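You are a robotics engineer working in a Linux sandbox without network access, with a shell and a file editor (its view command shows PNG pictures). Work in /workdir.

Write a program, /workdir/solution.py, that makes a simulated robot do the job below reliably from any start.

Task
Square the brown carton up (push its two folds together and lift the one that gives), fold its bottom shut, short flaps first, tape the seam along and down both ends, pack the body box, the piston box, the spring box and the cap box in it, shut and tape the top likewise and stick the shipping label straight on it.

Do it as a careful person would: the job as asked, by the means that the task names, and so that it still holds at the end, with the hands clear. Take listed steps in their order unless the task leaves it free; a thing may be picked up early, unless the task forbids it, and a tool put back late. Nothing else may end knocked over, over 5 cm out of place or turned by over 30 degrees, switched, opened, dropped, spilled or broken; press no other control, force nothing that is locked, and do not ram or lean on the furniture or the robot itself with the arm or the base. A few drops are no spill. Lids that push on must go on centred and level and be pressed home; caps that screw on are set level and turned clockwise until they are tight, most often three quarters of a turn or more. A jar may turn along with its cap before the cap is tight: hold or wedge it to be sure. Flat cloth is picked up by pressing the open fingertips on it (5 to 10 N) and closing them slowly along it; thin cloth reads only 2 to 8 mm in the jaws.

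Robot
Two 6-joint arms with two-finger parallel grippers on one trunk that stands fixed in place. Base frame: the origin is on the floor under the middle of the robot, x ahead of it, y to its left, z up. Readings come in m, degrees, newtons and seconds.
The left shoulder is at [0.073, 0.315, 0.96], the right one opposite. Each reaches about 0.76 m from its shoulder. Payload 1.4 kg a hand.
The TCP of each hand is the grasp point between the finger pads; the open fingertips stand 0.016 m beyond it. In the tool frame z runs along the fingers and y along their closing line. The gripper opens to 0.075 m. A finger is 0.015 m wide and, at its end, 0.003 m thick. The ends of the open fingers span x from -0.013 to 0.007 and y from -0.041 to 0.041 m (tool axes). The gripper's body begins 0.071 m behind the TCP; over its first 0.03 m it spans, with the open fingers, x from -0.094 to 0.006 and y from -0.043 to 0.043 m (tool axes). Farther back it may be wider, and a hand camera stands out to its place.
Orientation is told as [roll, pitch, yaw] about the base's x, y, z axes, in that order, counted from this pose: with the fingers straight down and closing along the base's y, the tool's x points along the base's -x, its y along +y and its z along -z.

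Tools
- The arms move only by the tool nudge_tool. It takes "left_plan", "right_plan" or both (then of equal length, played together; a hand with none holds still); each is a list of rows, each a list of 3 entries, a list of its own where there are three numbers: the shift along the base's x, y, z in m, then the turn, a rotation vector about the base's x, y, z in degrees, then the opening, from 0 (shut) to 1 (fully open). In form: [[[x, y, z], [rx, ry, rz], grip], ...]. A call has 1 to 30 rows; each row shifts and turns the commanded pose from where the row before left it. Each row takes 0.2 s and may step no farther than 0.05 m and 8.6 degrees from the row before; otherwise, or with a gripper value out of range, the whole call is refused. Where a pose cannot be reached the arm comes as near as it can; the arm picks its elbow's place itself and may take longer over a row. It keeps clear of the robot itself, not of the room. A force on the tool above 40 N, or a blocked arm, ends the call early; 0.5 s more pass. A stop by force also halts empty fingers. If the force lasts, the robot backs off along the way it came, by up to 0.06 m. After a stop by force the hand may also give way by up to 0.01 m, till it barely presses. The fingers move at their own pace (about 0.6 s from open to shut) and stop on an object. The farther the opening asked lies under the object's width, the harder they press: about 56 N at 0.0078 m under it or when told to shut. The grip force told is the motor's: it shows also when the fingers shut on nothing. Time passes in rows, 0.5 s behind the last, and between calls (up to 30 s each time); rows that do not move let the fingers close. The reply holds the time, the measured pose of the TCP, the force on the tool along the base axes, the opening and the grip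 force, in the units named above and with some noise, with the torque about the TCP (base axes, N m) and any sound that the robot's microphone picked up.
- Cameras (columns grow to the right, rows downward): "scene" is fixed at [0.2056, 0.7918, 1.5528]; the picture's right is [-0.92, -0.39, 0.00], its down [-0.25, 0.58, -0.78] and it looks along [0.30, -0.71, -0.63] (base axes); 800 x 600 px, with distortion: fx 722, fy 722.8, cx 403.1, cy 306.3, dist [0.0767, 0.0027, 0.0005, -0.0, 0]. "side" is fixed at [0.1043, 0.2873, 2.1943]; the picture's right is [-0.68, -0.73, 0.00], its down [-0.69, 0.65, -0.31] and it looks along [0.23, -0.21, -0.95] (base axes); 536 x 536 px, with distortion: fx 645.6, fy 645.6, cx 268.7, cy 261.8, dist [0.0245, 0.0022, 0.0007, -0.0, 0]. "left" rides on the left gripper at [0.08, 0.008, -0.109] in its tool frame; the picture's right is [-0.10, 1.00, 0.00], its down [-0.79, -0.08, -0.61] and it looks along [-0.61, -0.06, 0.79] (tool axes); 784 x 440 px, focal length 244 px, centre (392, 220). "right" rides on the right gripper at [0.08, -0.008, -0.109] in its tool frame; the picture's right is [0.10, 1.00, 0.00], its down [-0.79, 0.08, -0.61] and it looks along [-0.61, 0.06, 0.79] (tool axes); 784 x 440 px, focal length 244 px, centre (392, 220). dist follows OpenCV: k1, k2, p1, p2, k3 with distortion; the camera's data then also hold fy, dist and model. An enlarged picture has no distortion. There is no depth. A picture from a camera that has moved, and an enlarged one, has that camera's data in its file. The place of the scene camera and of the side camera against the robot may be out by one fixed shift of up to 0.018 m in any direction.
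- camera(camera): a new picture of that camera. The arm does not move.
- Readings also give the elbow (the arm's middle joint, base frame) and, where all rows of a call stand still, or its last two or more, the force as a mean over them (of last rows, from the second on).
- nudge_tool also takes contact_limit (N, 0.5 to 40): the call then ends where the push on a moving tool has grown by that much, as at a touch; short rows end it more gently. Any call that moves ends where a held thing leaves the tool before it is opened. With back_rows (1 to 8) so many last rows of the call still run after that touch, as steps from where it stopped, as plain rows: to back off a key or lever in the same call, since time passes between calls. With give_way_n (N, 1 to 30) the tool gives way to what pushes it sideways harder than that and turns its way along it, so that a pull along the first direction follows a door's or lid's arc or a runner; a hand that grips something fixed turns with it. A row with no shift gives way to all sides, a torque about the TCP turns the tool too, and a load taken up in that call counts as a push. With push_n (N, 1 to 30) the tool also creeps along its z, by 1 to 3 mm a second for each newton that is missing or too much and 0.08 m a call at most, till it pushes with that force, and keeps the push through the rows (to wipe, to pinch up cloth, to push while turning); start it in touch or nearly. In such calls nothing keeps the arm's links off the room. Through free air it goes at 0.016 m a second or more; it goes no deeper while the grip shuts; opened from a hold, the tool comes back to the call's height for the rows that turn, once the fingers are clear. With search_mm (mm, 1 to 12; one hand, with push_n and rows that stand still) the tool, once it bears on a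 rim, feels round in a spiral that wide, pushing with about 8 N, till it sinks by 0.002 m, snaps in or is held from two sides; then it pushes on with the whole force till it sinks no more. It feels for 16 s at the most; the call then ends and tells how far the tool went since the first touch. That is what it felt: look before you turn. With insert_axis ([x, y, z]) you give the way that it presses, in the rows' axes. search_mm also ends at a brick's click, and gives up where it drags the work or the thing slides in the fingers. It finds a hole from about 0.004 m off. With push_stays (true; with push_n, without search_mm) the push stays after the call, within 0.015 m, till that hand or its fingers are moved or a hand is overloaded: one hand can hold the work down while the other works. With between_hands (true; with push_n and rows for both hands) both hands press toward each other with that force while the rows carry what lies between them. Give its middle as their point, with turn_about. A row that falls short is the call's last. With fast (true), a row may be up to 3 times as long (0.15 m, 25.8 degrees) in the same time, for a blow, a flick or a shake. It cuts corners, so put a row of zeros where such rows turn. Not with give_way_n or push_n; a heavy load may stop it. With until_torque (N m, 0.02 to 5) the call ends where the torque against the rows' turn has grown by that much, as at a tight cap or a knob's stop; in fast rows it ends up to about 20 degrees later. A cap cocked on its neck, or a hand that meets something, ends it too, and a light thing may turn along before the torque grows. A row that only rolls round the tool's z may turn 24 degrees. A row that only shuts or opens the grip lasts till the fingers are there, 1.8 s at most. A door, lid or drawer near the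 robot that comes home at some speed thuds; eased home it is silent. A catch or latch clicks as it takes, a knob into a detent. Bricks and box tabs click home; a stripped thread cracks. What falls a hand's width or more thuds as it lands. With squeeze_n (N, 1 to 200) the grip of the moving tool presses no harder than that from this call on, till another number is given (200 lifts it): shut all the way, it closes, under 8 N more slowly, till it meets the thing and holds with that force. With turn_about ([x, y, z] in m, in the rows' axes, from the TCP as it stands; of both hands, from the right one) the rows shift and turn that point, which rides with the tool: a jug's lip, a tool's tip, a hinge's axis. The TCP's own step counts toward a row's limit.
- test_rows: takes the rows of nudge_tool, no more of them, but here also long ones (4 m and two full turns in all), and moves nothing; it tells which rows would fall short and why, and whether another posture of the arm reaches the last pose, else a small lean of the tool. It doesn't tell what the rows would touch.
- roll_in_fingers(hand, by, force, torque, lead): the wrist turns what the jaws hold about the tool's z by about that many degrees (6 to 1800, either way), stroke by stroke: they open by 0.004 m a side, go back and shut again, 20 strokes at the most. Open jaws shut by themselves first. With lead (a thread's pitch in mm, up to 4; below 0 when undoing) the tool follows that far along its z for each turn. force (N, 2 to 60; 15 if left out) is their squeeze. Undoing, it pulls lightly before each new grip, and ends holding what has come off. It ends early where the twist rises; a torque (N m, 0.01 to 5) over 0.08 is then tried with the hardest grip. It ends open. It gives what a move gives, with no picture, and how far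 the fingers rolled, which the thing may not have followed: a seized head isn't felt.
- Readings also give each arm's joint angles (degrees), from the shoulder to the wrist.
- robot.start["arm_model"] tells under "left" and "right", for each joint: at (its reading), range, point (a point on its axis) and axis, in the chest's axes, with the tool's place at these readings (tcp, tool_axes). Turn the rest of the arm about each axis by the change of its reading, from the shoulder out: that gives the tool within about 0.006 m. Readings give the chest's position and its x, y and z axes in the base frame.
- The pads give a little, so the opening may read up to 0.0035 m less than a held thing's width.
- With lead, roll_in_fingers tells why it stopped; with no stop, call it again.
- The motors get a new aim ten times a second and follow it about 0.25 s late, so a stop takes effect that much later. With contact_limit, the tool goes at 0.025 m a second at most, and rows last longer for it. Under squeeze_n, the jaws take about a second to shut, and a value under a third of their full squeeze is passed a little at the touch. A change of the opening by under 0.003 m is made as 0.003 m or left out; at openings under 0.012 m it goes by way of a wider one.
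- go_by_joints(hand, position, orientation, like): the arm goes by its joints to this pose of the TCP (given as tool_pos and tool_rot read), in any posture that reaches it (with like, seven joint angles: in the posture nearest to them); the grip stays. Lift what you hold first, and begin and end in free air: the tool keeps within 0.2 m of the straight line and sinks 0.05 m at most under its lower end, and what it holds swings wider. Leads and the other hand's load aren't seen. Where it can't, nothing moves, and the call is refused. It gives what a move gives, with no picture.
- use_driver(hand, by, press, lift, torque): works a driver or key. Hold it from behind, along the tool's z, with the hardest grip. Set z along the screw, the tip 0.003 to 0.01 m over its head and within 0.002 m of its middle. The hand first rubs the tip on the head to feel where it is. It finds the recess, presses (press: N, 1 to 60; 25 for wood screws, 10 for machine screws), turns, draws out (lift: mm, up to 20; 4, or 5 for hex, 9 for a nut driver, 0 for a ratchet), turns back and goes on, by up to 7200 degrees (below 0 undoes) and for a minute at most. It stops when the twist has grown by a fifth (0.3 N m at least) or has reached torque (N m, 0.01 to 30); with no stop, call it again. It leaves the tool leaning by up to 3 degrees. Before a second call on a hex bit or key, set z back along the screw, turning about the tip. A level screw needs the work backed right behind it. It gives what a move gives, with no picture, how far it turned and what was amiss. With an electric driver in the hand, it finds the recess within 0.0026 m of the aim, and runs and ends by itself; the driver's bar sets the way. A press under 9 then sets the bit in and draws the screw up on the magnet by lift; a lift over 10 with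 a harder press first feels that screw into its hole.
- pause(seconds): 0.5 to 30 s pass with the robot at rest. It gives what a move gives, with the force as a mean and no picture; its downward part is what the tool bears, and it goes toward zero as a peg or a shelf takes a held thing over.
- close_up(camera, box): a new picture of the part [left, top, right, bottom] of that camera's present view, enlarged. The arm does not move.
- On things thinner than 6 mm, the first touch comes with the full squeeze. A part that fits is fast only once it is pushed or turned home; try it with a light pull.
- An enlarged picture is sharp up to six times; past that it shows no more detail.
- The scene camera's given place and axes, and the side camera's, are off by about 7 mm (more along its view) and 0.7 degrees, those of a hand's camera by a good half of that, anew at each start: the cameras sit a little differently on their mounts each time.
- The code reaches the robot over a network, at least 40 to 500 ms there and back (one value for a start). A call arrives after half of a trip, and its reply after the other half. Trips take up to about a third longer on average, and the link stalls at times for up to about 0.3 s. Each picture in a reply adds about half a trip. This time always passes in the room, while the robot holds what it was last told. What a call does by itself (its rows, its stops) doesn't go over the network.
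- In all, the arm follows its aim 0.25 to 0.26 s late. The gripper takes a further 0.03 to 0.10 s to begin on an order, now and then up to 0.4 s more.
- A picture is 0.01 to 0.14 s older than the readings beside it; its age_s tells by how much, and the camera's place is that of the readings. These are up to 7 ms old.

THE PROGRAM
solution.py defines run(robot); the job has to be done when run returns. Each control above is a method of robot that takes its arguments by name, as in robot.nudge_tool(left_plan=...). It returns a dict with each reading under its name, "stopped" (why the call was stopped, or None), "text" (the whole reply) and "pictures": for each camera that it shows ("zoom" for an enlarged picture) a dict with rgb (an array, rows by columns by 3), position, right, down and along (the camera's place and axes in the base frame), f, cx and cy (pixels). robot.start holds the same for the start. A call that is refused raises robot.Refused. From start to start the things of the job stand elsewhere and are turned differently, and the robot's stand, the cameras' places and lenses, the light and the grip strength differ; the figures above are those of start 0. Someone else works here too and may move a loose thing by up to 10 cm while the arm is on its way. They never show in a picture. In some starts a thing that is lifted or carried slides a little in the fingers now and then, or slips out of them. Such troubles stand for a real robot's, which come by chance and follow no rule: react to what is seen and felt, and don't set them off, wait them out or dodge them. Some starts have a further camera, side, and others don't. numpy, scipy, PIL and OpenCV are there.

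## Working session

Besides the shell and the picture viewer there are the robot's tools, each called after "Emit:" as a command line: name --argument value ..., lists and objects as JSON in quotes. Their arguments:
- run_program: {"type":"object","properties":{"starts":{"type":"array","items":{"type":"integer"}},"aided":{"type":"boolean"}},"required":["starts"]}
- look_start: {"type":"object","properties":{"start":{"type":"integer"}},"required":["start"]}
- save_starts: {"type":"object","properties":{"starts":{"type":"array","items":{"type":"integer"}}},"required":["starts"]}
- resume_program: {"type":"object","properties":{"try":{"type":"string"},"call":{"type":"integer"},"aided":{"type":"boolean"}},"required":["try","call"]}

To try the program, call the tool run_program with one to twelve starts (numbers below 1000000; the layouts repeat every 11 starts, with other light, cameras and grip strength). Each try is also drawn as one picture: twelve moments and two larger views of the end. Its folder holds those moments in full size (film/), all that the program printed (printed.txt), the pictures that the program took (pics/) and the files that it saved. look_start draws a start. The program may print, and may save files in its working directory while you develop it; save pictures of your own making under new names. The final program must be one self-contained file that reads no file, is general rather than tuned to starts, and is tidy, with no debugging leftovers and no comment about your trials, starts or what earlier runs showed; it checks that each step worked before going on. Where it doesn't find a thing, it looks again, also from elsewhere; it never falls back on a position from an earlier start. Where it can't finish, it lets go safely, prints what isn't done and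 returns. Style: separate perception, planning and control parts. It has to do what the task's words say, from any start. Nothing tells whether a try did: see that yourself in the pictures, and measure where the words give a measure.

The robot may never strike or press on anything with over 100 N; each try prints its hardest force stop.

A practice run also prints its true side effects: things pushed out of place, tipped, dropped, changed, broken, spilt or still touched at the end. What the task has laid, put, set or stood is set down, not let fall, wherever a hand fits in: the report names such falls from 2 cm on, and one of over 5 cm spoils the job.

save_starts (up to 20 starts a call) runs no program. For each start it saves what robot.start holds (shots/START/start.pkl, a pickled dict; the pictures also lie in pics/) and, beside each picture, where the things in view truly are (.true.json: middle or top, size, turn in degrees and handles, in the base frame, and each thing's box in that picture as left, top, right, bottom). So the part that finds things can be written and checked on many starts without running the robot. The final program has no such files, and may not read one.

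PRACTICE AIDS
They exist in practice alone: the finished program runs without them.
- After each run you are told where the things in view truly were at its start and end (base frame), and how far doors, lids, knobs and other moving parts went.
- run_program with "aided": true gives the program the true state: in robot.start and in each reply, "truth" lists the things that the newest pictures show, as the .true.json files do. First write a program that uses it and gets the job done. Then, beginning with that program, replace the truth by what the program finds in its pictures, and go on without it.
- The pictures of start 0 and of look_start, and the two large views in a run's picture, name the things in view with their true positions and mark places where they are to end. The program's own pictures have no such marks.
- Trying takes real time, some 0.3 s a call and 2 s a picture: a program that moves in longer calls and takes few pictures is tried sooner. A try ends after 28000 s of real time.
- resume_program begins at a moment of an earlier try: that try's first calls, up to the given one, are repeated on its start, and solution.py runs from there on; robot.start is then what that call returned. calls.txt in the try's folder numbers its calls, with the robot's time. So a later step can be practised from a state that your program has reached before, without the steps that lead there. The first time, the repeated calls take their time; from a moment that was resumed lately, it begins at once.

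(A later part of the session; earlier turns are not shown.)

```bash
cd /workdir && sed -n 1,430p src/plan.py
```

```text
# ---------------------------------------------------------------------------
# Planning: where the hands go for each step
# ---------------------------------------------------------------------------

NATURAL = [(-15, 80), (-55, 55), (-110, 110)]


def natural(hand, point, lean, swing, roll):
    """Tool axes at a place: leaning out along the arm, swung to its left, and rolled."""
    return rot(Z, heading(point - arm_base(hand))) @ rot(Y, -lean) @ rot(X, swing) @ TOOL_DOWN @ rot(Z, roll)


REST = {hand: Pose((0.3, 0.36 * side, 1.03), aim(-15 * side, 30)) for hand, side in SIDE.items()}


def touching(point, axes, tip=FINGERTIP):
    """The tool's pose with these axes that brings a point of the tool to a place."""
    return Pose(point - axes @ tip, axes)


def pressing(point, axes, way, opening=0.0):
    """The tool's pose with these axes whose fingertips touch a face at this point, going this way into it."""
    local = way @ axes
    corner = vec(0.0005 + 0.0065 * math.tanh(8 * local[0]), 0.003 * math.tanh(8 * local[1]), 0)
    return touching(point - abs(local[1]) * opening / 2 * way, axes, FINGERTIP + corner)


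def pad_of(axes, way):
    """The end of the open hand's finger pad that faces this way."""
    return FINGERTIP - np.sign(way @ axes[:, 1]) * FULL_OPENING / 2 * Y


def outline(boxes, spacing=0.03):
    """Small spheres along the long edges of flat blocks, to test them for room."""
    points = []
    for box in boxes:
        a, b = (np.linspace(-half, half, int(2 * half / spacing) + 2) for half in box.half[:2])
        points += [box.frame * vec(x, y, 0) for x in a for y in b if x in a[[0, -1]] or y in b[[0, -1]]]
    return np.column_stack([points, np.full(len(points), CARD / 2)])


def placed(pose, spheres):
    return np.column_stack([pose * spheres[:, :3], spheres[:, 3]])


BLANK_MIDDLE = vec(WIDTH / 2, 0, 0.004)
BLANK_RIM = outline([Box(Pose(BLANK_MIDDLE), ((LENGTH + WIDTH) / 2, DEPTH / 2 + FLAP, 0))], 0.025)
OUTER_TIP = FINGERTIP - (0, FULL_OPENING / 2, 0)


def flat_pose(x, y, yaw):
    """The pose of a flat blank with its middle here."""
    return Pose((x, y, TABLE_Z + CARD / 2), rot(Z, yaw)) * Pose(-BLANK_MIDDLE * (1, 1, 0))


class Squaring:
    """The left hand pins the bottom layer by the ledge of its flap; the right pushes the far fold in and lifts it."""

    BOUNDS = [(-0.01, 0.025), (25, 29), (-6, 6), (-0.034, -0.022), (-10, 40), (-10, 45), (0, 42), (-30, 25)]
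    LEDGE = -DEPTH / 2 - FLAP

    def __init__(self, carton, ledge, lean, twist, along, first_lean, last_lean, roll, turn):
        self.carton, self.ledge, self.along, self.floor = carton, ledge, along, 0.0
        self.pin_axes = rot(X, lean) @ aim(0, twist)
        self.lift = first_lean, last_lean, roll, turn

    def pin(self, inward, height):
        """The left hand, so far inside the ledge's edge and so high over the table."""
        return self.carton * touching(vec(self.ledge, self.LEDGE + inward, height - CARD / 2), self.pin_axes)

    def fold(self, opening, shift=(0, 0, 0)):
        """The right hand at the fold when the carton stands this far open."""
        first_lean, last_lean, roll, turn = self.lift
        share, angle = min(opening, 90) / 90, math.radians(opening)
        axes = rot(Y, 14 + roll * min(opening, 110) / 90) @ rot(X, first_lean + share * (last_lean - first_lean)) @ aim(90 + share * turn)
        corner = vec(LENGTH / 2 + WIDTH * math.cos(angle), self.along, CARD / 2 + WIDTH * math.sin(angle))
        below = 0.009 + 0.012 * min(1, opening / 40)
        beside = 0.002 + 0.004 * math.sin(angle) + below * max(0.0, -math.cos(angle)) / math.sin(max(angle, 1))
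        return self.carton * touching(corner + (beside, 0, self.floor - below) + np.array(shift), axes, OUTER_TIP)

    def ease(self, clutter, room):
        shapes = {'right': OPEN_HAND}
        marks = [ease(room, self.pin(0.004, 0.004), self.fold(opening), shapes) for opening in (45, 90, 146)]
        return blend(marks + [ease(room, self.pin(-0.02, 0.004), self.fold(2, (0.014, 0, 0)), shapes, clutter)])

    @classmethod
    def plan(cls, world):
        clutter, room = Room(world.clutter()), Room([TABLE] + world.clutter())
        values, mark = best(lambda *values: cls(world.carton, *values).ease(clutter, room), cls.BOUNDS, enough=0.4)
        log('   plan square', values, mark)  #DEV
        return cls(world.carton, *values)


def gun_spheres():
    handle = [(*(HANDLE + (x, 0, 0)), 0.018) for x in (-0.05, -0.025, 0, 0.025, 0.05)]
    roll = [(*(ROLL + 0.028 * level(angle)), GUN_HEIGHT) for angle in range(0, 360, 45)]
    nose = [(*(ROLLER + share * (ROLL - ROLLER) + (0, 0, z)), 0.015) for share in (0, 0.2, 0.4) for z in (-0.014, 0.014)]
    return np.array(handle + roll + nose)


GUN_SPHERES = gun_spheres()
GUN_GRIP = 0.7


def gun_grasp(facing, lean, along):
    """The tool in the gun's axes, across the handle. `facing` is 1 with the camera toward the nose, -1 toward the butt."""
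    fingers = rot(Y, -lean) @ -Z
    return Pose((along, HANDLE[1], 0.002), axes_zx(fingers, facing * X))


def lying_gun(x, y, yaw, height=0.0):
    return Pose((x, y, TABLE_Z + GUN_HEIGHT + height), rot(Z, yaw))


GUN_GRASPS = {-1: [(10, 45), (-0.085, -0.062)], 1: [(-3, 16), (-0.072, -0.056)]}


def gun_ease(world, gun, grasp):
    """How well the right hand can take or leave the gun here, from above."""
    clutter = Room(world.clutter(gun=False) + (world.carton_boxes() if world.opening > 10 else []))
    shapes = {'right': hand_spheres(GUN_GRIP * FULL_OPENING)}
    hand = gun * grasp
    marks = [ease(clutter, right=hand, shapes=shapes, fingers=clutter), ease(clutter, right=hand.shifted(0.06 * Z), shapes=shapes)]
    if gun is not world.gun_home:
        marks += [(clutter.gap(placed(gun, GUN_SPHERES)) - 0.004) / 0.015, (gun.p[0] - world.edge - 0.045) / 0.03]
    return blend(marks)


def plan_gun_stand(world):
    """Where the gun waits with its nose toward the robot, out of the way, and how the hand holds it for taping."""
    home = world.gun_home.p

    def score(x, y, yaw, *grasp):
        gun = lying_gun(x, y, yaw)
        intrusion = max((gun * (HANDLE - (0.06, 0, 0)))[1] + 0.011, (gun * ROLL)[1] + 0.04) - home[1]
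        return blend([gun_ease(world, gun, gun_grasp(1, *grasp)), 0.55]) - 10 * intrusion - 3 * (x - world.edge) + 0.02 * grasp[0]

    values, mark = best(score, [(world.edge + 0.05, world.edge + 0.15), (home[1] - 0.05, home[1] + 0.03), (155, 190)] + GUN_GRASPS[1])
    log('   plan stand', values, mark, gun_ease(world, lying_gun(*values[:3]), gun_grasp(1, *values[3:])), values[:2] - (world.edge, home[1]))  #DEV
    return lying_gun(*values[:3]), gun_grasp(1, *values[3:])


def plan_gun_turn(world, taping_grasp):
    """A place on the bench where the hand can hold the gun either way round, and the grasp that reaches its home."""
    height = 0.012 if world.opening < 10 else 0.0

    def score(x, y, yaw, *values):
        gun, grasp = lying_gun(x, y, yaw, height), gun_grasp(-1, *values)
        marks = [gun_ease(world, gun, grasp), gun_ease(world, gun, taping_grasp), gun_ease(world, world.gun_home, grasp)]
        if height:
            inside = (LENGTH + WIDTH) / 2 - 0.03, DEPTH / 2 + FLAP - 0.03
            marks += list((inside - np.abs(world.carton.inv() * (gun * ROLL) - BLANK_MIDDLE)[:2]) / 0.03)
        return blend(marks)

    place = [(world.edge + 0.05, world.edge + 0.3), (world.gun_home.p[1] - 0.03, world.tray.p[1] - 0.15)]
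    values, mark = max((best(score, place + [yaws] + GUN_GRASPS[-1], 20, 1) for yaws in ((60, 150), (-110, -15))), key=lambda option: option[1])
    log('   plan turn', values, mark)  #DEV
    return lying_gun(*values[:3], height), gun_grasp(-1, *values[3:])


OVERBENT = outline([box for name, box in carton_boxes(Pose(), 148, {}).items() if 'left' in name])


FLAP_GRIP = 0.55
FLAP_HAND = hand_spheres(FLAP_GRIP * FULL_OPENING)


def flap_grasp(flap, end, facing, along, slant, depth):
    """The tool that holds a flap by its faces, so far from its middle and so deep from its free edge."""
    return flap.frame * touching(vec(along, end * (FLAP / 2 - depth), 0), axes_zy(rot(Z, slant) @ (-end * Y), facing * Z))


def plan_blank(world):
    """Where the flat blank has to lie for both hands to get at it, and to have room for opening it."""
    clutter, room = Room(world.clutter()), Room([TABLE] + world.clutter())
    now = world.carton * BLANK_MIDDLE

    def score(x, y, yaw, *hands):
        carton = flat_pose(x, y, yaw)
        squaring = Squaring(carton, *hands)
        marks = [(clutter.gap(placed(carton, BLANK_RIM)) - 0.004) / 0.012, clutter.gap(placed(carton, OVERBENT)) / 0.012,
                 (squaring.pin(-0.03, 0).p[0] - world.edge - 0.015) / 0.02]
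        moved = math.hypot(x - now[0], y - now[1]) + 0.003 * abs(wrap(yaw - heading(world.carton.R[:, 0])))
        return blend(marks + [squaring.ease(clutter, room), 1.2]) - moved

    middle = (world.tray.p + world.gun_home.p) / 2
    bounds = [(world.edge + 0.14, world.edge + 0.3), (middle[1] - 0.06, middle[1] + 0.04), (-110, -70)] + Squaring.BOUNDS
    values, mark = best(score, bounds, enough=0.6)
    log('   plan blank', values, mark)  #DEV
    return flat_pose(*values[:3])


class Dragging:
    """Both hands press on the flat blank with their fingertips and slide it over the table."""

    BOUNDS = [(-180, 180), (-0.1, 0.1), (-0.06, 0.06)] + 2 * NATURAL
    TOP = 0.010

    def __init__(self, start, goal, bearing, x, y, *turns):
        self.start, self.goal = (pose * Pose(BLANK_MIDDLE) for pose in (start, goal))
        self.spot = level(bearing) * (0.15, 0.10, 0)
        self.bulge, self.turns = vec(x, y, 0), {'left': turns[:3], 'right': turns[3:]}

    def middle(self, share):
        return self.start.toward(self.goal, share).shifted(math.sin(math.pi * share) * self.bulge)

    def hand(self, hand, share, off=0.0):
        point = self.middle(share) * (SIDE[hand] * self.spot)
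        point[2] = TABLE_Z + self.TOP + off
        return pressing(point, natural(hand, point, *self.turns[hand]), -Z)

    @classmethod
    def plan(cls, world, goal):
        clutter, room = Room(world.clutter()), Room([TABLE] + world.clutter())
        shares = np.linspace(0, 1, 3 + int(world.carton.gap(goal)[1] / 20))
        rim = BLANK_RIM - (*BLANK_MIDDLE, 0)

        def score(*values):
            plan = cls(world.carton, goal, *values)
            hands = [[plan.hand(hand, share) for hand in SIDE] for share in shares]
            marks = [ease(room, *pair, fingers=clutter) for pair in hands] + [(pose.p[0] - world.edge - 0.01) / 0.02 for pair in hands for pose in pair]
            marks += [clutter.gap(placed(plan.middle(share), rim)) / 0.01 for share in np.linspace(0, 1, 2 * len(shares))[1:-1]]
            lean = sum(math.hypot(*turns[:2]) for turns in plan.turns.values())
            return blend(marks + [1.0]) + 4 * np.linalg.norm(plan.spot) - 3 * np.abs(plan.bulge).sum() - 0.004 * lean

        values, mark = best(score, cls.BOUNDS, enough=0.6)
        log('   plan drag', values.round(2), mark)  #DEV
        return cls(world.carton, goal, *values)


BODY_MIDDLE = vec(0, 0, (CARD + WIDTH) / 2)


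def standing_pose(x, y, seam, end):
    """The pose of the square carton with this end (bottom -1, top 1) up, its left wall toward the heading `seam`."""
    axes = axes_zx(cross(-level(seam), end * Z), -level(seam))
    return Pose((x, y, TABLE_Z + DEPTH / 2 + (CARD if end > 0 else FLAP)), axes) * Pose(-BODY_MIDDLE)


def rim_of(carton):
    """Axes in the middle of the standing carton's upper rim, x along the seam toward the left wall, z up; and which end is up."""
    end = 1 if carton.R[2, 1] > 0 else -1
    return Pose(carton * (BODY_MIDDLE + end * DEPTH / 2 * Y), axes_zx(end * carton.R[:, 1], -carton.R[:, 0])), end


BULK = np.array([(*BODY_MIDDLE + (x * LENGTH / 2, y * (DEPTH / 2 + FLAP), z * WIDTH / 2), CARD)
                 for x, y, z in itertools.product(np.linspace(-1, 1, 7), repeat=3) if sorted(np.abs((x, y, z)))[1] == 1])


def resting_marks(world, clutter, carton):
    """How well the square carton keeps off other things and the table's edge."""
    bulk = placed(carton, BULK)
    overhang = 0.0 if abs(carton.R[2, 1]) > 0.7 else 0.06
    return [(clutter.gap(bulk) - 0.018) / 0.02, (bulk[:, 0].min() + overhang - world.edge - 0.01) / 0.02]


def flap_face(rim, outward, fold, radius, along):
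    """A point on the outside of the upper flap that lies this way from the rim's middle, and the way into the flap there."""
    short = abs(outward[0]) > 0.5
    hinge = outward * (LENGTH if short else WIDTH) / 2 - SHORT_INSET * short * Z + along * (Y if short else X)
    angle = math.radians(fold)
    normal = math.cos(angle) * outward + math.sin(angle) * Z
    return rim * (hinge + radius * (math.cos(angle) * Z - math.sin(angle) * outward) + CARD * normal), -rim.R @ normal


def upper_flap(carton, outward):
    """The name of the upper flap that lies this way from the rim's middle."""
    rim, end = rim_of(carton)
    way = carton.R.T @ rim.R @ outward
    return ('right' if way[0] > 0.5 else 'left' if way[0] < -0.5 else 'back' if way[2] > 0 else 'front'), end


def rooms_with(world, states):
    """The room with the carton in it, for each of these changes to the upper flaps."""
    base = Room([TABLE] + world.clutter())
    return [base.plus(carton_boxes(world.carton, 90, {**world.flaps, **{upper_flap(world.carton, way): fold for way, fold in state}}).values())
            for state in states]


def body_box(world):
    """The block round the square carton with its flaps, in axes at the middle of its body."""
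    low, high = (DEPTH / 2 + (CARD if world.flaps.get(('front', end), 0) > 70 else FLAP) for end in (-1, 1))
    return Box(Pose((0, (high - low) / 2, 0)), (LENGTH / 2 + CARD, (high + low) / 2, WIDTH / 2 + CARD))


class Turning:
    """The way of the carton through the air from one pose to another."""

    BOUNDS = [(-0.1, 0.1), (-0.14, 0.12), (0.0, 0.13), (-40, 40)]
    CLEAR = 0.03

    def __init__(self, start, goal, x, y, z, swerve):
        self.ends = [pose * BODY_MIDDLE for pose in (start, goal)]
        up = start.R @ goal.R[2]
        self.axes, self.tip = start.R, unit(cross(up, Z) + 1e-9) * math.degrees(math.acos(min(1.0, up[2])))
        self.yaw = heading((goal.R @ (from_rotvec(self.tip) @ start.R).T)[:, 0])
        self.bulge, self.swerve = vec(x, y, z), swerve

    def body(self, share, lift=None):
        arch, tipped = math.sin(math.pi * share), share * share * (3 - 2 * share)
        place = self.ends[0] + share * (self.ends[1] - self.ends[0]) + arch * self.bulge + (self.CLEAR if lift is None else lift) * Z
        return Pose(place, rot(Z, share * self.yaw + arch * self.swerve) @ from_rotvec(tipped * self.tip) @ self.axes)

    def marks(self, room, box):
        """How well the carton keeps clear of the room on its way, and how direct that is."""
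        corners = np.column_stack([np.vstack([box.corners(), (box.corners() + box.corners()[::-1] * (1, -1, -1)) / 2]), np.zeros(16)])
        marks = [(room.gap(placed(self.body(share), corners)) - 0.012) / 0.015 for share in (0.17, 0.33, 0.5, 0.67, 0.83)]
        return marks + [1.2], np.abs(self.bulge).sum() + 0.002 * abs(self.swerve)


class FlapCarrying(Turning):
    """One hand holds the carton by a flap at one end."""

    GRASP = [(-0.045, 0.045), (-60, 60), (0.018, 0.034)]

    def __init__(self, start, goal, hand, grasp, *way):
        super().__init__(start, goal, *(way or (0, 0, 0, 0)))
        self.hand_name, self.goal, self.grasp = hand, goal, Pose(-BODY_MIDDLE) * grasp

    def hand(self, share, lift=None, off=0.0):
        return (self.body(share, lift) * self.grasp).backed(off)

    @classmethod
    def plan(cls, world, goal, end, turns=(0, 180), slack=()):
        """The way to a pose, which may be turned by one of these angles, and shifted and turned within the slack."""
        room, clutter, box = Room([TABLE] + world.clutter()), Room(world.clutter()), body_box(world)
        passed = room if cls.CLEAR > 0.01 else clutter
        boxes = carton_boxes(Pose(), world.opening, world.flaps)
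        walls = [wall for wall in wall_frames(90) if abs(world.flaps.get((wall, end), 0)) < 25]
        card = {wall: Room([part.moved(Pose(-BODY_MIDDLE)) for name, part in boxes.items() if name != (wall, end)]) for wall in walls}

        def way(turn, hand, wall, facing, *values):
            x, y, more = values[7:] or (0, 0, 0)
            place = Pose(goal * BODY_MIDDLE + (x, y, 0), rot(Z, turn + more) @ goal.R) * Pose(-BODY_MIDDLE)
            return cls(world.carton, place, hand, flap_grasp(boxes[wall, end], end, facing, *values[:3]), *values[3:7])

        def judge(turn, hand, wall, facing, *values):
            plan = way(turn, hand, wall, facing, *values)
            stages, marks, detour = [(0, 0, 0.05), (0, 0), (1,), (1, 0, 0.05)], [1.2], 0.0
            if len(values) > 3:
                stages, (marks, detour) = stages + [(0.25,), (0.5,), (0.75,)], plan.marks(passed, box)
            if len(values) > 7:
                marks += resting_marks(world, clutter, plan.goal)
            marks += [(card[wall].gap(placed(plan.grasp.backed(off), FLAP_HAND)) - 0.005) / 0.012 for off in (0, 0.025)]
            marks += [ease(room, **{hand: plan.hand(*stage)}, shapes={hand: FLAP_HAND}, fingers=room) for stage in stages]
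            return blend(marks), detour + 0.002 * abs(plan.yaw) + 2 * abs(values[0]) + 0.002 * abs(values[1]) + 25 * max(0.0, 0.028 - values[2])

        def score(*values):
            return np.subtract(*judge(*values))

        kinds = list(itertools.product(turns, SIDE, walls, (1, -1)))
        rough = {kind: max(score(*kind, along, slant, 0.022) for along in (-0.03, 0, 0.03) for slant in range(-54, 55, 18)) for kind in kinds}
        options = []
        for kind in sorted(kinds, key=rough.get, reverse=True)[:4]:
            options.append((kind, *best(lambda *values: score(*kind, *values), cls.GRASP + cls.BOUNDS + list(slack), 24, 1)))
            if not -1.1 < max(option[2] for option in options) < 0.25:
                break
        kind, values, _ = max(options, key=lambda option: option[2])
        log('   plan flap carry', values.round(3), kind, judge(*kind, *values)[0])  #DEV
        return way(*kind, *values), judge(*kind, *values)[0]


class FlapSliding(FlapCarrying):
    """The carton stays on the table. Once packed, it is too heavy for a flap's crease."""

    BOUNDS = [(-0.05, 0.05), (-0.05, 0.05), (0.0, 1e-4), (-10, 10)]
    CLEAR = 0.001


class Tipping:
    """Each hand presses one finger pad on a long wall, near the upper corner of the near end, and they lift it.
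    The carton swivels between the pads, rolls over the far edge of its flaps and comes to lie on its far end."""

    PIVOT, REACH = vec(-0.08, 0, 0.024), WIDTH / 2 + CARD / 2
    STRUT = vec(LENGTH / 2 + CARD, 0, -DEPTH / 2 - FLAP) - PIVOT
    CREST = math.degrees(math.atan2(STRUT[0], -STRUT[2]))
    SHAPES = {hand: OPEN_HAND for hand in SIDE}
    BOUNDS = 2 * [(35, 60), (-25, 25), (-50, 20), (-20, 60)] + [(-0.06, 0.1), (-0.06, 0.1), (-35, 10)]
    HANDY = 0.57, 0.0, -42

    def __init__(self, world, *values):
        self.turns, self.move = np.reshape(values[:8], (2, 4)), np.array(values[8:])
        along = world.carton.R[:, 0] * np.sign(world.carton.R[0, 0])
        self.start = Pose(world.carton * BODY_MIDDLE, rot(Z, heading(along))) * Pose(self.PIVOT)
        self.carton = self.start.inv() * world.carton
        self.box = body_box(world).moved(self.carton * Pose(BODY_MIDDLE))

    def body(self, tilt, lift=0.0):
        """The axes at the pivot, y toward the left hand, when the carton is tilted so far."""
        x, y, yaw = min(1.0, tilt / self.CREST) * self.move
        strut, turn = rot(Y, tilt) @ self.STRUT, rot(Z, yaw) @ self.start.R
        place = vec(*self.start.p[:2] + (x, y), TABLE_Z - strut[2] + lift) + max(0.0, -strut[0]) * turn[:, 0]
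        return Pose(place, turn @ rot(Y, tilt))

    def hands(self, tilt, lift=0.0, off=0.0):
        """Both hands, so far off the walls, and the way from the right one to the left."""
        body, poses = self.body(tilt, lift), []
        for side, (slant, twist, first, more) in zip(SIDE.values(), self.turns):
            axes = rot(Y, first + tilt / 90 * more - tilt) @ rot(X, -side * slant) @ TOOL_DOWN @ rot(Z, twist)
            poses.append(body * touching(side * (self.REACH + off) * Y, axes, pad_of(axes, -side * Y)))
        return *poses, body.R[:, 1]

    @classmethod
    def plan(cls, world):
        clutter, room = Room(world.clutter()), Room([TABLE] + world.clutter())

        def score(*values):
            plan, marks = cls(world, *values), [1.0]
            corners = np.column_stack([plan.box.corners(), np.zeros(8)])
            for tilt, off in ((0, 0.012), (0, 0), (28, 0), (cls.CREST, 0), (90, 0), (90, 0.012)):
                body, (left, right, across) = plan.body(tilt), plan.hands(tilt, 0, off)
                card = Room([plan.box.moved(body)])
                idle = np.array([(*(pose * pad_of(pose.R, side * across)), 0.007) for pose, side in ((left, 1), (right, -1))])
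                marks += [ease(room.plus([plan.box.moved(body)]), left, right, cls.SHAPES, clutter), (card.gap(idle) - 0.004) / 0.01,
                          (clutter.gap(placed(body, corners)) - 0.012) / 0.015]
            marks += [(clutter.gap(placed(plan.body(cls.CREST) * Pose(R=rot(Y, swing)), corners)) - 0.012) / 0.015 for swing in (25, 50)]
            awkward = np.abs(np.subtract((*body.p[:2], heading(across) - 90), cls.HANDY)) @ (6, 1, 0.02)
            return blend(marks) - 0.01 * np.abs(plan.turns[:, 1]).sum() - awkward

        values, mark = best(score, cls.BOUNDS, 30, 2, 0.4)
        log('   plan tip', values.round(2), mark)  #DEV
        return cls(world, *values), mark


def work_place(world, end):
    """Where the carton is to stand, with this end up, for its short flaps and for packing: x, y and the seam's heading."""
    y = min(max(0.06 if end > 0 else 0.02, world.gun.p[1] + 0.19), world.tray.p[1] - 0.25)
    return max(0.44, world.edge + (0.075 if end > 0 else 0.088)), y, 67 + 145 * y if end > 0 else 90, end
```

```bash
cd /workdir && sed -n 430,780p src/plan.py
```

```text
    return max(0.44, world.edge + (0.075 if end > 0 else 0.088)), y, 67 + 145 * y if end > 0 else 90, end


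GOODS_WIDE, GOODS_NARROW = 0.068, 0.055
GOODS_SPHERES = np.array([(x, y, 0, GOODS_HALF[2]) for x in (-0.007, 0.007) for y in (-0.027, 0, 0.027)])


def goods_grasp(facing, along, lean):
    """The tool in a box's axes, across it: so far toward its camera's side and leaning so that the camera rises."""
    return Pose(R=rot(Z, 90 * facing)) * Pose((along, 0, GOODS_HALF[2] - 0.001), axes_zx(rot(Y, -lean) @ -Z, X))


def goods_ease(room, box, grasp):
    """How well the left hand can take or leave a box here."""
    shapes = {'left': hand_spheres(GOODS_WIDE)}
    return blend([ease(room, (box * grasp).shifted(lift * Z), shapes=shapes) for lift in (0, 0.05)]
                 + [room.gap(placed(box * grasp, shapes['left'])) / 0.008])


def room_without(world, name):
    return Room([TABLE] + world.fixtures() + world.carton_boxes() + [Box(pose, GOODS_HALF) for other, pose in world.goods.items() if other != name])


class Packing:
    """The left hand sets a box down in one quarter of the carton. The hand is nearly as long as the carton,
    so it holds the box by one end and goes in leaning, with its camera toward that quarter's end."""

    SHAPE, HOVER = hand_spheres(GOODS_NARROW), 0.01
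    BOUNDS = [(-0.028, -0.005), (8, 25), (0.05, 0.055), (0.031, 0.038), (-14, 14), (-6, 6), (-6, 6), (-0.04, 0.04), (-0.04, 0.04)] + 3 * [(-20, 20)]

    def __init__(self, world, quarter, along, lean, x, y, roll, pitch, yaw, *entry):
        self.hold, rim = (along, lean), rim_of(world.carton)[0]
        self.grasp, turn = goods_grasp(1, along, lean), rot(Z, yaw - 90 * quarter[0])
        axes = turn @ rot(Y, roll) @ rot(X, pitch)
        self.end = rim * Pose((quarter[0] * x, quarter[1] * y, CARD - DEPTH + self.HOVER + np.abs(axes[2]) @ GOODS_HALF), axes)
        self.rest = rim * Pose((quarter[0] * x, quarter[1] * y, CARD - DEPTH + GOODS_HALF[2]), turn)
        self.above = nudged(self.end, np.array((*entry[:2], DEPTH + FLAP + 0.004, *entry[2:])))
        self.cost = 0.01 * math.hypot(roll, pitch) + 0.003 * np.linalg.norm(entry[2:])

    def box(self, share):
        """The box on its way from over the carton (0) to its floor (1)."""
        pose = self.above.toward(self.end, min(1.0, 1.5 * share))
        return Pose((*pose.p[:2], np.interp(share, (0, 1), (self.above.p[2], self.end.p[2]))), pose.R)

    @classmethod
    def plan(cls, world, name, quarter):
        sides = Room([Box(pose, GOODS_HALF) for other, pose in world.goods.items() if other != name]
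                     + [Box(box.frame * Pose(-0.05 * Z), box.half + 0.05 * Z)
                        for key, box in carton_boxes(world.carton, 90, world.flaps).items() if key[1] != -1])

        def score(*values):
            plan, marks = cls(world, quarter, *values), [1.0]
            for share in (0, 0.25, 0.45, 0.65, 0.85, 1):
                q, margin = inverse('left', plan.box(share) * plan.grasp)
                marks += [(margin - 4) / 12, sides.gap(arm_spheres('left', q, cls.SHAPE)[7:]) / 0.01, sides.gap(placed(plan.box(share), GOODS_SPHERES)) / 0.01]
            return blend(marks) - plan.cost

        values, mark = best(score, cls.BOUNDS, 24, 2, 0.1)
        log('   plan pack', name, quarter, values.round(3), mark)  #DEV
        return cls(world, quarter, *values), mark


def plan_goods_grasp(world, name, hold):
    """The way round in which a box is best taken with this hold, and how well that goes."""
    room = room_without(world, name)
    return max(((facing, goods_ease(room, world.goods[name], goods_grasp(facing, *hold))) for facing in (1, -1)), key=lambda option: option[1])


def plan_goods_turn(world, name, hold):
    """A place on the tray where a box can be taken with this hold, and the grasp that brings it there."""
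    room, box = room_without(world, name), world.goods[name]
    others = Room([Box(pose, GOODS_HALF) for other, pose in world.goods.items() if other != name])

    def place(x, y, turn):
        return Pose((*(world.tray * vec(x, y, 0))[:2], box.p[2]), rot(Z, turn) @ box.R)

    def score(facing, x, y, turn, along, lean):
        goal, grasp = place(x, y, turn), goods_grasp(facing, along, lean)
        corners = Box(goal, GOODS_HALF).corners()
        marks = [goods_ease(room, pose, grasp) for pose in (box, goal)] + [max(goods_ease(room, goal, goods_grasp(way, *hold)) for way in (1, -1))]
        marks += [(others.gap(placed(goal, GOODS_SPHERES)) - 0.008) / 0.01, *((TRAY_HALF - np.abs(world.tray.inv() * corners).max(axis=0))[:2] / 0.008)]
        return blend(marks + [1.0]) - 3 * abs(along)

    facing = plan_goods_grasp(world, name, (0, -15))[0]
    values, mark = best(lambda *values: score(facing, *values), [(-0.06, 0.06), (-0.09, 0.09), (-95, 95), (-0.02, 0.025), (-35, 5)], 16, 2, 0.3)
    log('   plan goods turn', name, values.round(3), mark)  #DEV
    return place(*values[:3]), goods_grasp(facing, *values[3:])


SEAM_OPENING = 0.028
SEAM_HAND = hand_spheres(SEAM_OPENING)


class Folding:
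    """Each hand pushes one of two opposite flaps in, so that the pushes cancel."""

    def __init__(self, world, last):
        self.rim, self.last, self.along = rim_of(world.carton)[0], last, 0.0

    def way(self, hand):
        """The way from the rim's middle to this hand's flap."""
        return self.AXIS * SIDE[hand] * np.sign(self.rim.R[1] @ self.AXIS)

    def radius(self, fold):
        return np.interp(fold, *self.RADII)

    def hand(self, hand, fold, off=0.0, radius=None):
        """The hand so far off the flap at this fold."""
        point, inward = flap_face(self.rim, self.way(hand), fold, radius or self.radius(fold), self.along)
        return self.contact(hand, fold, point - off * inward, inward)

    def push(self, hand, fold):
        """The push that the flap takes at this fold."""
        return flap_face(self.rim, self.way(hand), fold, 0, 0)[1] * self.MOMENT / self.radius(fold)

    def reached(self, hand, tip):
        """The fold of the flap when the hand's fingertips are here, and how far they have slid toward its crease."""
        fold = min(range(-10, int(self.last) + 10, 2), key=lambda fold: np.linalg.norm(self.hand(hand, fold) * FINGERTIP - tip))
        meant, outer = (self.hand(hand, fold, 0, self.radius(fold) + more) * FINGERTIP for more in (0, 0.01))
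        return fold, (meant - tip) @ unit(outer - meant)

    def marks(self, rooms):
        return [ease(room, *(self.hand(hand, fold) for hand, fold in zip(SIDE, folds)), self.SHAPES) for folds, room in rooms.items()]

    @classmethod
    def plan(cls, world, last):
        stages = cls.stages(last)
        ways = [cls(world, last, *np.mean(cls.BOUNDS, axis=1)).way(hand) for hand in SIDE]
        rooms = dict(zip(stages, rooms_with(world, [zip(ways, folds) for folds in stages])))

        def score(*values):
            plan = cls(world, last, *values)
            return blend(plan.marks(rooms) + [1.2]) - plan.cost

        values, mark = best(score, cls.BOUNDS, 24, 2, 0.2)
        log('   plan fold', values.round(2), mark)  #DEV
        return cls(world, last, *values), mark


class ShortFolding(Folding):
    """Both short flaps go in together. The spread fingertips keep the walls square."""

    AXIS, MOMENT, RADII = X, 0.28, ((0, 90), (0.06, 0.06))
    OPENINGS = {'left': 0.06, 'right': 0.06}
    SHAPES = {hand: hand_spheres(opening) for hand, opening in OPENINGS.items()}
    BOUNDS = 2 * [(45, 68), (5, 58), (-20, 20), (-20, 20)]

    def __init__(self, world, last, *values):
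        super().__init__(world, last)
        self.leans = {'left': values[:4], 'right': values[4:]}
        self.cost = 0.008 * np.abs(values[2:4] + values[6:]).sum()

    @staticmethod
    def stages(last):
        return [(fold, fold) for fold in np.linspace(0, last, 4)]

    def contact(self, hand, fold, point, inward):
        lean, sideways = (np.interp(fold, (0, self.last), self.leans[hand][k:k + 2]) for k in (0, 2))
        axes = self.rim.R @ rot(self.way(hand), sideways) @ aim(heading(-self.way(hand)), lean)
        return pressing(point, axes, inward, self.OPENINGS[hand])


class LongFolding(Folding):
    """The right hand folds its flap with one finger and hooks the other over the carton's edge, while the left hand braces.
    Then the left hand folds its own, takes it anew, open across the seam, and ends with a finger on each flap."""

    AXIS, MOMENT, RADII, BRACE, HOOK = Y, 0.36, ((55, 80), (0.06, 0.054)), 0.032, 0.054
    OPENINGS = {'left': 0.0, 'right': FULL_OPENING}
    SHAPES = {hand: hand_spheres(opening) for hand, opening in OPENINGS.items()}
    BOUNDS = NATURAL + [(5, 50), (17, 24), (-10, 10), (-0.035, 0.0), (0.055, 0.082), (10, 42)]

    def __init__(self, world, last, *values):
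        super().__init__(world, last)
        self.near = -np.sign(self.rim.R[0, 0])
        self.along, self.place, self.lean = self.near * values[6], self.near * values[7], values[8]
        self.turns = {'left': natural('left', self.rim.p, *values[:3]), 'right': self.across('right', *values[3:6])}
        self.cost = 0.005 * abs(values[5]) + 3 * abs(values[6])

    @staticmethod
    def stages(last):
        return [(0, 0), (0, 45), (0, 90), (45, 90), (90, 90)]

    def across(self, hand, lean, tilt=0.0, twist=0.0):
        """Tool axes that close across the seam, leaning along it and tilted away from the other hand."""
        return self.rim.R @ rot(X, -self.way(hand)[1] * tilt) @ aim(heading(-self.near * X) + twist, lean)

    def contact(self, hand, fold, point, inward):
        axes = self.turns[hand]
        outward = axes[:, 1] * np.sign(axes[:, 1] @ self.rim.R @ self.way(hand))
        return pressing(point, axes, inward).shifted(self.OPENINGS[hand] / 2 * outward)

    def seam_hand(self, fold, off=0.0):
        """The left hand across the seam, with one finger so far off its flap at this fold, and the way into the flap."""
        way = self.way('left')
        point, inward = flap_face(self.rim, way, fold, (WIDTH - SEAM_OPENING) / 2, self.place)
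        return pressing(point - off * inward, self.across('left', self.lean), inward).shifted(-SEAM_OPENING / 2 * self.rim.R @ way), inward

    def marks(self, rooms):
        shapes, hook = {**self.SHAPES, 'left': SEAM_HAND}, self.hand('right', 90)
        return super().marks(rooms) + [ease(rooms[90, 90], self.seam_hand(*stage)[0], hook, shapes) for stage in ((40, 0.01), (90, 0))] + [
            ease(rooms[0, 0], self.hand('left', 0, 0, self.BRACE))]


class Taping:
    """The roller goes up the far end, along the seam and down the near end, while the left hand holds the carton.

    Places are those of the roller's axle, in the axes of the rim."""

    END, TOP, DROP = LENGTH / 2 + CARD + 0.008, 0.009, 0.055
    BOUNDS = [(0, 14), (0, 40), (54, 70), (-0.05, 0.06)] + NATURAL

    def __init__(self, rim, grasp, first_tilt, middle_tilt, last_tilt, place, *turns):
        self.rim, self.grasp = Pose(rim.p, axes_zx(Z, -np.sign(rim.R[0, 0]) * rim.R[:, 0])), grasp
        self.tilts, self.shift = (first_tilt, middle_tilt, last_tilt), np.zeros(3)
        point = self.rim * vec(place, -WIDTH / 2 + 0.018, CARD / 2)
        self.steady, self.cost = pressing(point, natural('left', point, *turns), -Z), 2 * abs(place)

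    def hand(self, place, height, tilt=None):
        """At no tilt the gun's nose points down; with more, the handle leads."""
        tilt = np.interp(place, (-self.END, -0.04, self.END - 0.02), self.tilts) if tilt is None else tilt
        axes = self.rim.R @ np.column_stack([-Z, -X, Y]) @ rot(Z, tilt)
        return touching(self.rim * (vec(place, 0, height) + self.shift), axes, ROLLER) * self.grasp

    def mark(self, clutter, seam_hold=None):
        half = (LENGTH / 2 + CARD, WIDTH / 2 + CARD, (self.rim.p[2] - TABLE_Z) / 2)
        room, gun = clutter.plus([Box(self.rim * Pose(-half[2] * Z), half)]), hand_spheres(0.022, placed(self.grasp.inv(), GUN_SPHERES))
        early = [self.hand(-self.END - 0.022, -self.DROP), self.hand(-self.END - 0.022, 0.01), self.hand(-0.05, self.TOP)]
        late = [self.hand(place, self.TOP) for place in (-0.05, 0.02, self.END)] + [self.hand(self.END + 0.005, -self.DROP, tilt) for tilt in (None, 30)]
        marks = [ease(room, seam_hold, hand, {'left': SEAM_HAND, 'right': gun}, None) for hand in early]
        marks += [ease(room, right=early[0], shapes={'right': gun}, fingers=clutter)]
        return blend(marks + [ease(room, self.steady, hand, {'right': gun}, None) for hand in late] + [1.2]) - self.cost

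    @classmethod
    def plan(cls, world, grasp, seam_hold):
        rim, clutter = rim_of(world.carton)[0], Room(world.clutter(gun=False) + [TABLE])
        values, mark = best(lambda *values: cls(rim, grasp, *values).mark(clutter, seam_hold), cls.BOUNDS, enough=0.3)
        log('   plan tape', values.round(2), mark)  #DEV
        return cls(rim, grasp, *values), mark

    @classmethod
    def place(cls, world, grasp, end):
        """Where the carton is to stand, with this end up, for its long flaps and the tape: x, y and the seam's heading."""
        clutter, things = Room(world.clutter(gun=False) + [TABLE]), Room(world.clutter())

        def score(x, y, seam, *values):
            carton = standing_pose(x, y, seam, end)
            marks = [cls(rim_of(carton)[0], grasp, *values).mark(clutter), 0.6] + resting_marks(world, things, carton)
            return blend(marks) - 0.003 * abs(seam - 160) - 0.5 * math.hypot(x - 0.46, y)

        values, mark = best(score, [(0.42, 0.6), (-0.08, 0.16), (150, 175)] + cls.BOUNDS, enough=0.2)
        log('   plan tape place', values.round(2), mark)  #DEV
        return (*values[:3], end)


class Labelling:
    """The right hand lifts the label's free tab with one finger, pinches it and lays the label on a top flap, far end first.
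    The left hand pins it there while the right draws its finger off the glue, and then rubs it down.

    A label's axes have y along it, away from the tab."""

    GAP, BITE, TAB, ASIDE, PIN = 0.026, 0.013, 0.038, 0.031, 0.042
    BOUNDS = [(35, 56), (30, 50), (-25, 25)] + NATURAL
    SHAPES = {'right': hand_spheres(GAP)}

    def __init__(self, label, top, facing, side, first_pitch, last_pitch, skew, *turns):
        self.label, self.facing, self.pitches, self.skew = label, facing, (first_pitch, last_pitch), skew
        along = top.R[:, 0] * np.sign(top.R[0, 0])
        self.goal = Pose(top.p, axes_zy(Z, along)) * Pose((side * self.ASIDE, 0, 0))
        self.rub_axes = natural('left', self.goal.p, *turns)

    def pinch(self, label, pitch, ahead, height, opening=0.0):
        """The right hand with the end of a label's tab on its lower finger, so far from where that end lies when flat."""
        axes = label.R @ rot(X, -pitch) @ rot(Z, self.skew) @ axes_zx(Y, self.facing * X)
        return touching(label * vec(0, ahead - LABEL_HALF[1], height), axes, FINGERTIP - (0, np.sign(axes[2, 1]) * opening / 2, self.BITE))

    def taking(self, ahead, height, opening=0.0):
        return self.pinch(self.label, self.pitches[0], ahead, height, opening)

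    def laying(self, slope, lift=0.0, opening=0.0):
        """The right hand when the label's far end is in its place and the part beyond the tab rises toward it at this slope."""
        rise = vec(0, 1, 0) * 2 * LABEL_HALF[1] - (2 * LABEL_HALF[1] - self.TAB) * (rot(X, -slope) @ Y) - self.TAB * (rot(X, -self.pitches[1]) @ Y)
        return self.pinch(self.goal, self.pitches[1], rise[1], rise[2] + lift, opening)

    def rub(self, x, y, height=0.0):
        return pressing(self.goal * vec(x, y, height), self.rub_axes, -Z)

    @classmethod
    def plan(cls, world, top):
        room = world.room()

        def score(*values):
            plan = cls(world.label, top, *values)
            poses = [plan.taking(*place, cls.GAP) for place in ((-0.025, 0.02), (0, -0.007), (0, 0.1))] + [plan.laying(50, 0.03)]
            marks = [ease(room, right=pose, shapes=cls.SHAPES) for pose in poses]
            marks += [ease(room, plan.rub(0, cls.PIN), plan.laying(0).backed(back), cls.SHAPES, apart=0.025) for back in (0, 0.03)]
            marks += [ease(room, plan.rub(x, y, 0.01)) for x in (-0.025, 0.025) for y in (-0.05, 0.05)]
            return blend(marks + [0.8]) - 0.01 * (sum(plan.pitches) + abs(plan.skew))

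        options = [(kind, *best(lambda *values: score(*kind, *values), cls.BOUNDS, 12, 1)) for kind in itertools.product((1, -1), repeat=2)]
        kind, values, mark = max(options, key=lambda option: option[2])
        log('   plan label', kind, values.round(1), mark + 0.01 * sum(values[:2]))  #DEV
        return cls(world.label, top, *kind, *values)


CAMERA_AXES = np.array([[0, 1, 0], [-0.79, 0, -0.61], [-0.61, 0, 0.79]]).T
CAMERA = {hand: Pose((0.08, 0.008 * side, -0.109), rot(Z, 5.7 * side) @ axes_zx(CAMERA_AXES[:, 2], Y)) for hand, side in SIDE.items()}


def plan_look(room, hand, target, eye, shape=OPEN_HAND):
    """A free pose from which the hand's camera, near the place `eye`, has the target in the open part of its picture."""
    def pose(x, y, z, *turns):
        return touching(eye + (x, y, z), natural(hand, eye, *turns), CAMERA[hand].p)

    def score(*values):
        right, down, along = (pose(*values) * CAMERA[hand]).inv() * target
        off = math.hypot(math.atan2(right, along) / 2, math.atan2(down, along) + 0.36)
        return blend([ease(room, **{hand: pose(*values)}, shapes={hand: shape}, fingers=room), 0.6]) - 3 * off ** 2 - 6 * np.linalg.norm(values[:3])

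    values, mark = best(score, [(-0.1, 0.1)] * 3 + [(-30, 80)] + NATURAL[1:], 20, 2, 0.2)
    log('   plan look', values.round(2), mark)  #DEV
    return pose(*values)


def plan_survey(world, hand, start, count=10):
    """Poses, as unlike each other as can be, from which the hand's camera has several things in view."""
    room, chance = world.room(), np.random.default_rng(0)
    other = arm_spheres(OTHER[hand], inverse(OTHER[hand], REST[OTHER[hand]])[0], OPEN_HAND)
    marks = np.vstack([world.carton * BLANK_RIM[::8, :3], *(pose.p for pose in world.goods.values()), world.gun * ROLL, world.gun * HANDLE, world.label.p])
    options = []
    for _ in range(4000):
        point = chance.uniform((0.28, -0.2, 0.82), (0.62, 0.4, 1.04)) * (1, SIDE[hand], 1)
        pose = Pose(point, natural(hand, point, *chance.uniform(*np.transpose(NATURAL))))
        q, margin = inverse(hand, pose)
        right, down, along = ((pose * CAMERA[hand]).inv() * marks).T
        seen = (along < 0.5) & (np.abs(right) < 1.45 * along) & (down > -0.8 * along) & (down < np.maximum(0, 1.5 * np.abs(right) - 0.9 * along))
        if margin > 8 and seen.sum() >= 6:
            spheres = arm_spheres(hand, q, OPEN_HAND)
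            if min(room.gap(spheres[7:]), clearance(spheres, other) - 0.02) > 0.045:
                options.append(q)
    options, chosen = np.array(options), [start]
    for _ in range(count):
        chosen.append(options[np.linalg.norm((options[:, None] - chosen) * (1.5, 2, 1.5, 1, 1.2, 0.8), axis=2).min(axis=1).argmax()])
    way, left = chosen[:1], chosen[1:]
    while left:
        way.append(left.pop(np.argmin([np.abs(q - way[-1]).max() for q in left])))
    log('   plan survey', hand, len(options))  #DEV
    return [forward(hand, q) for q in way[1:]]
```

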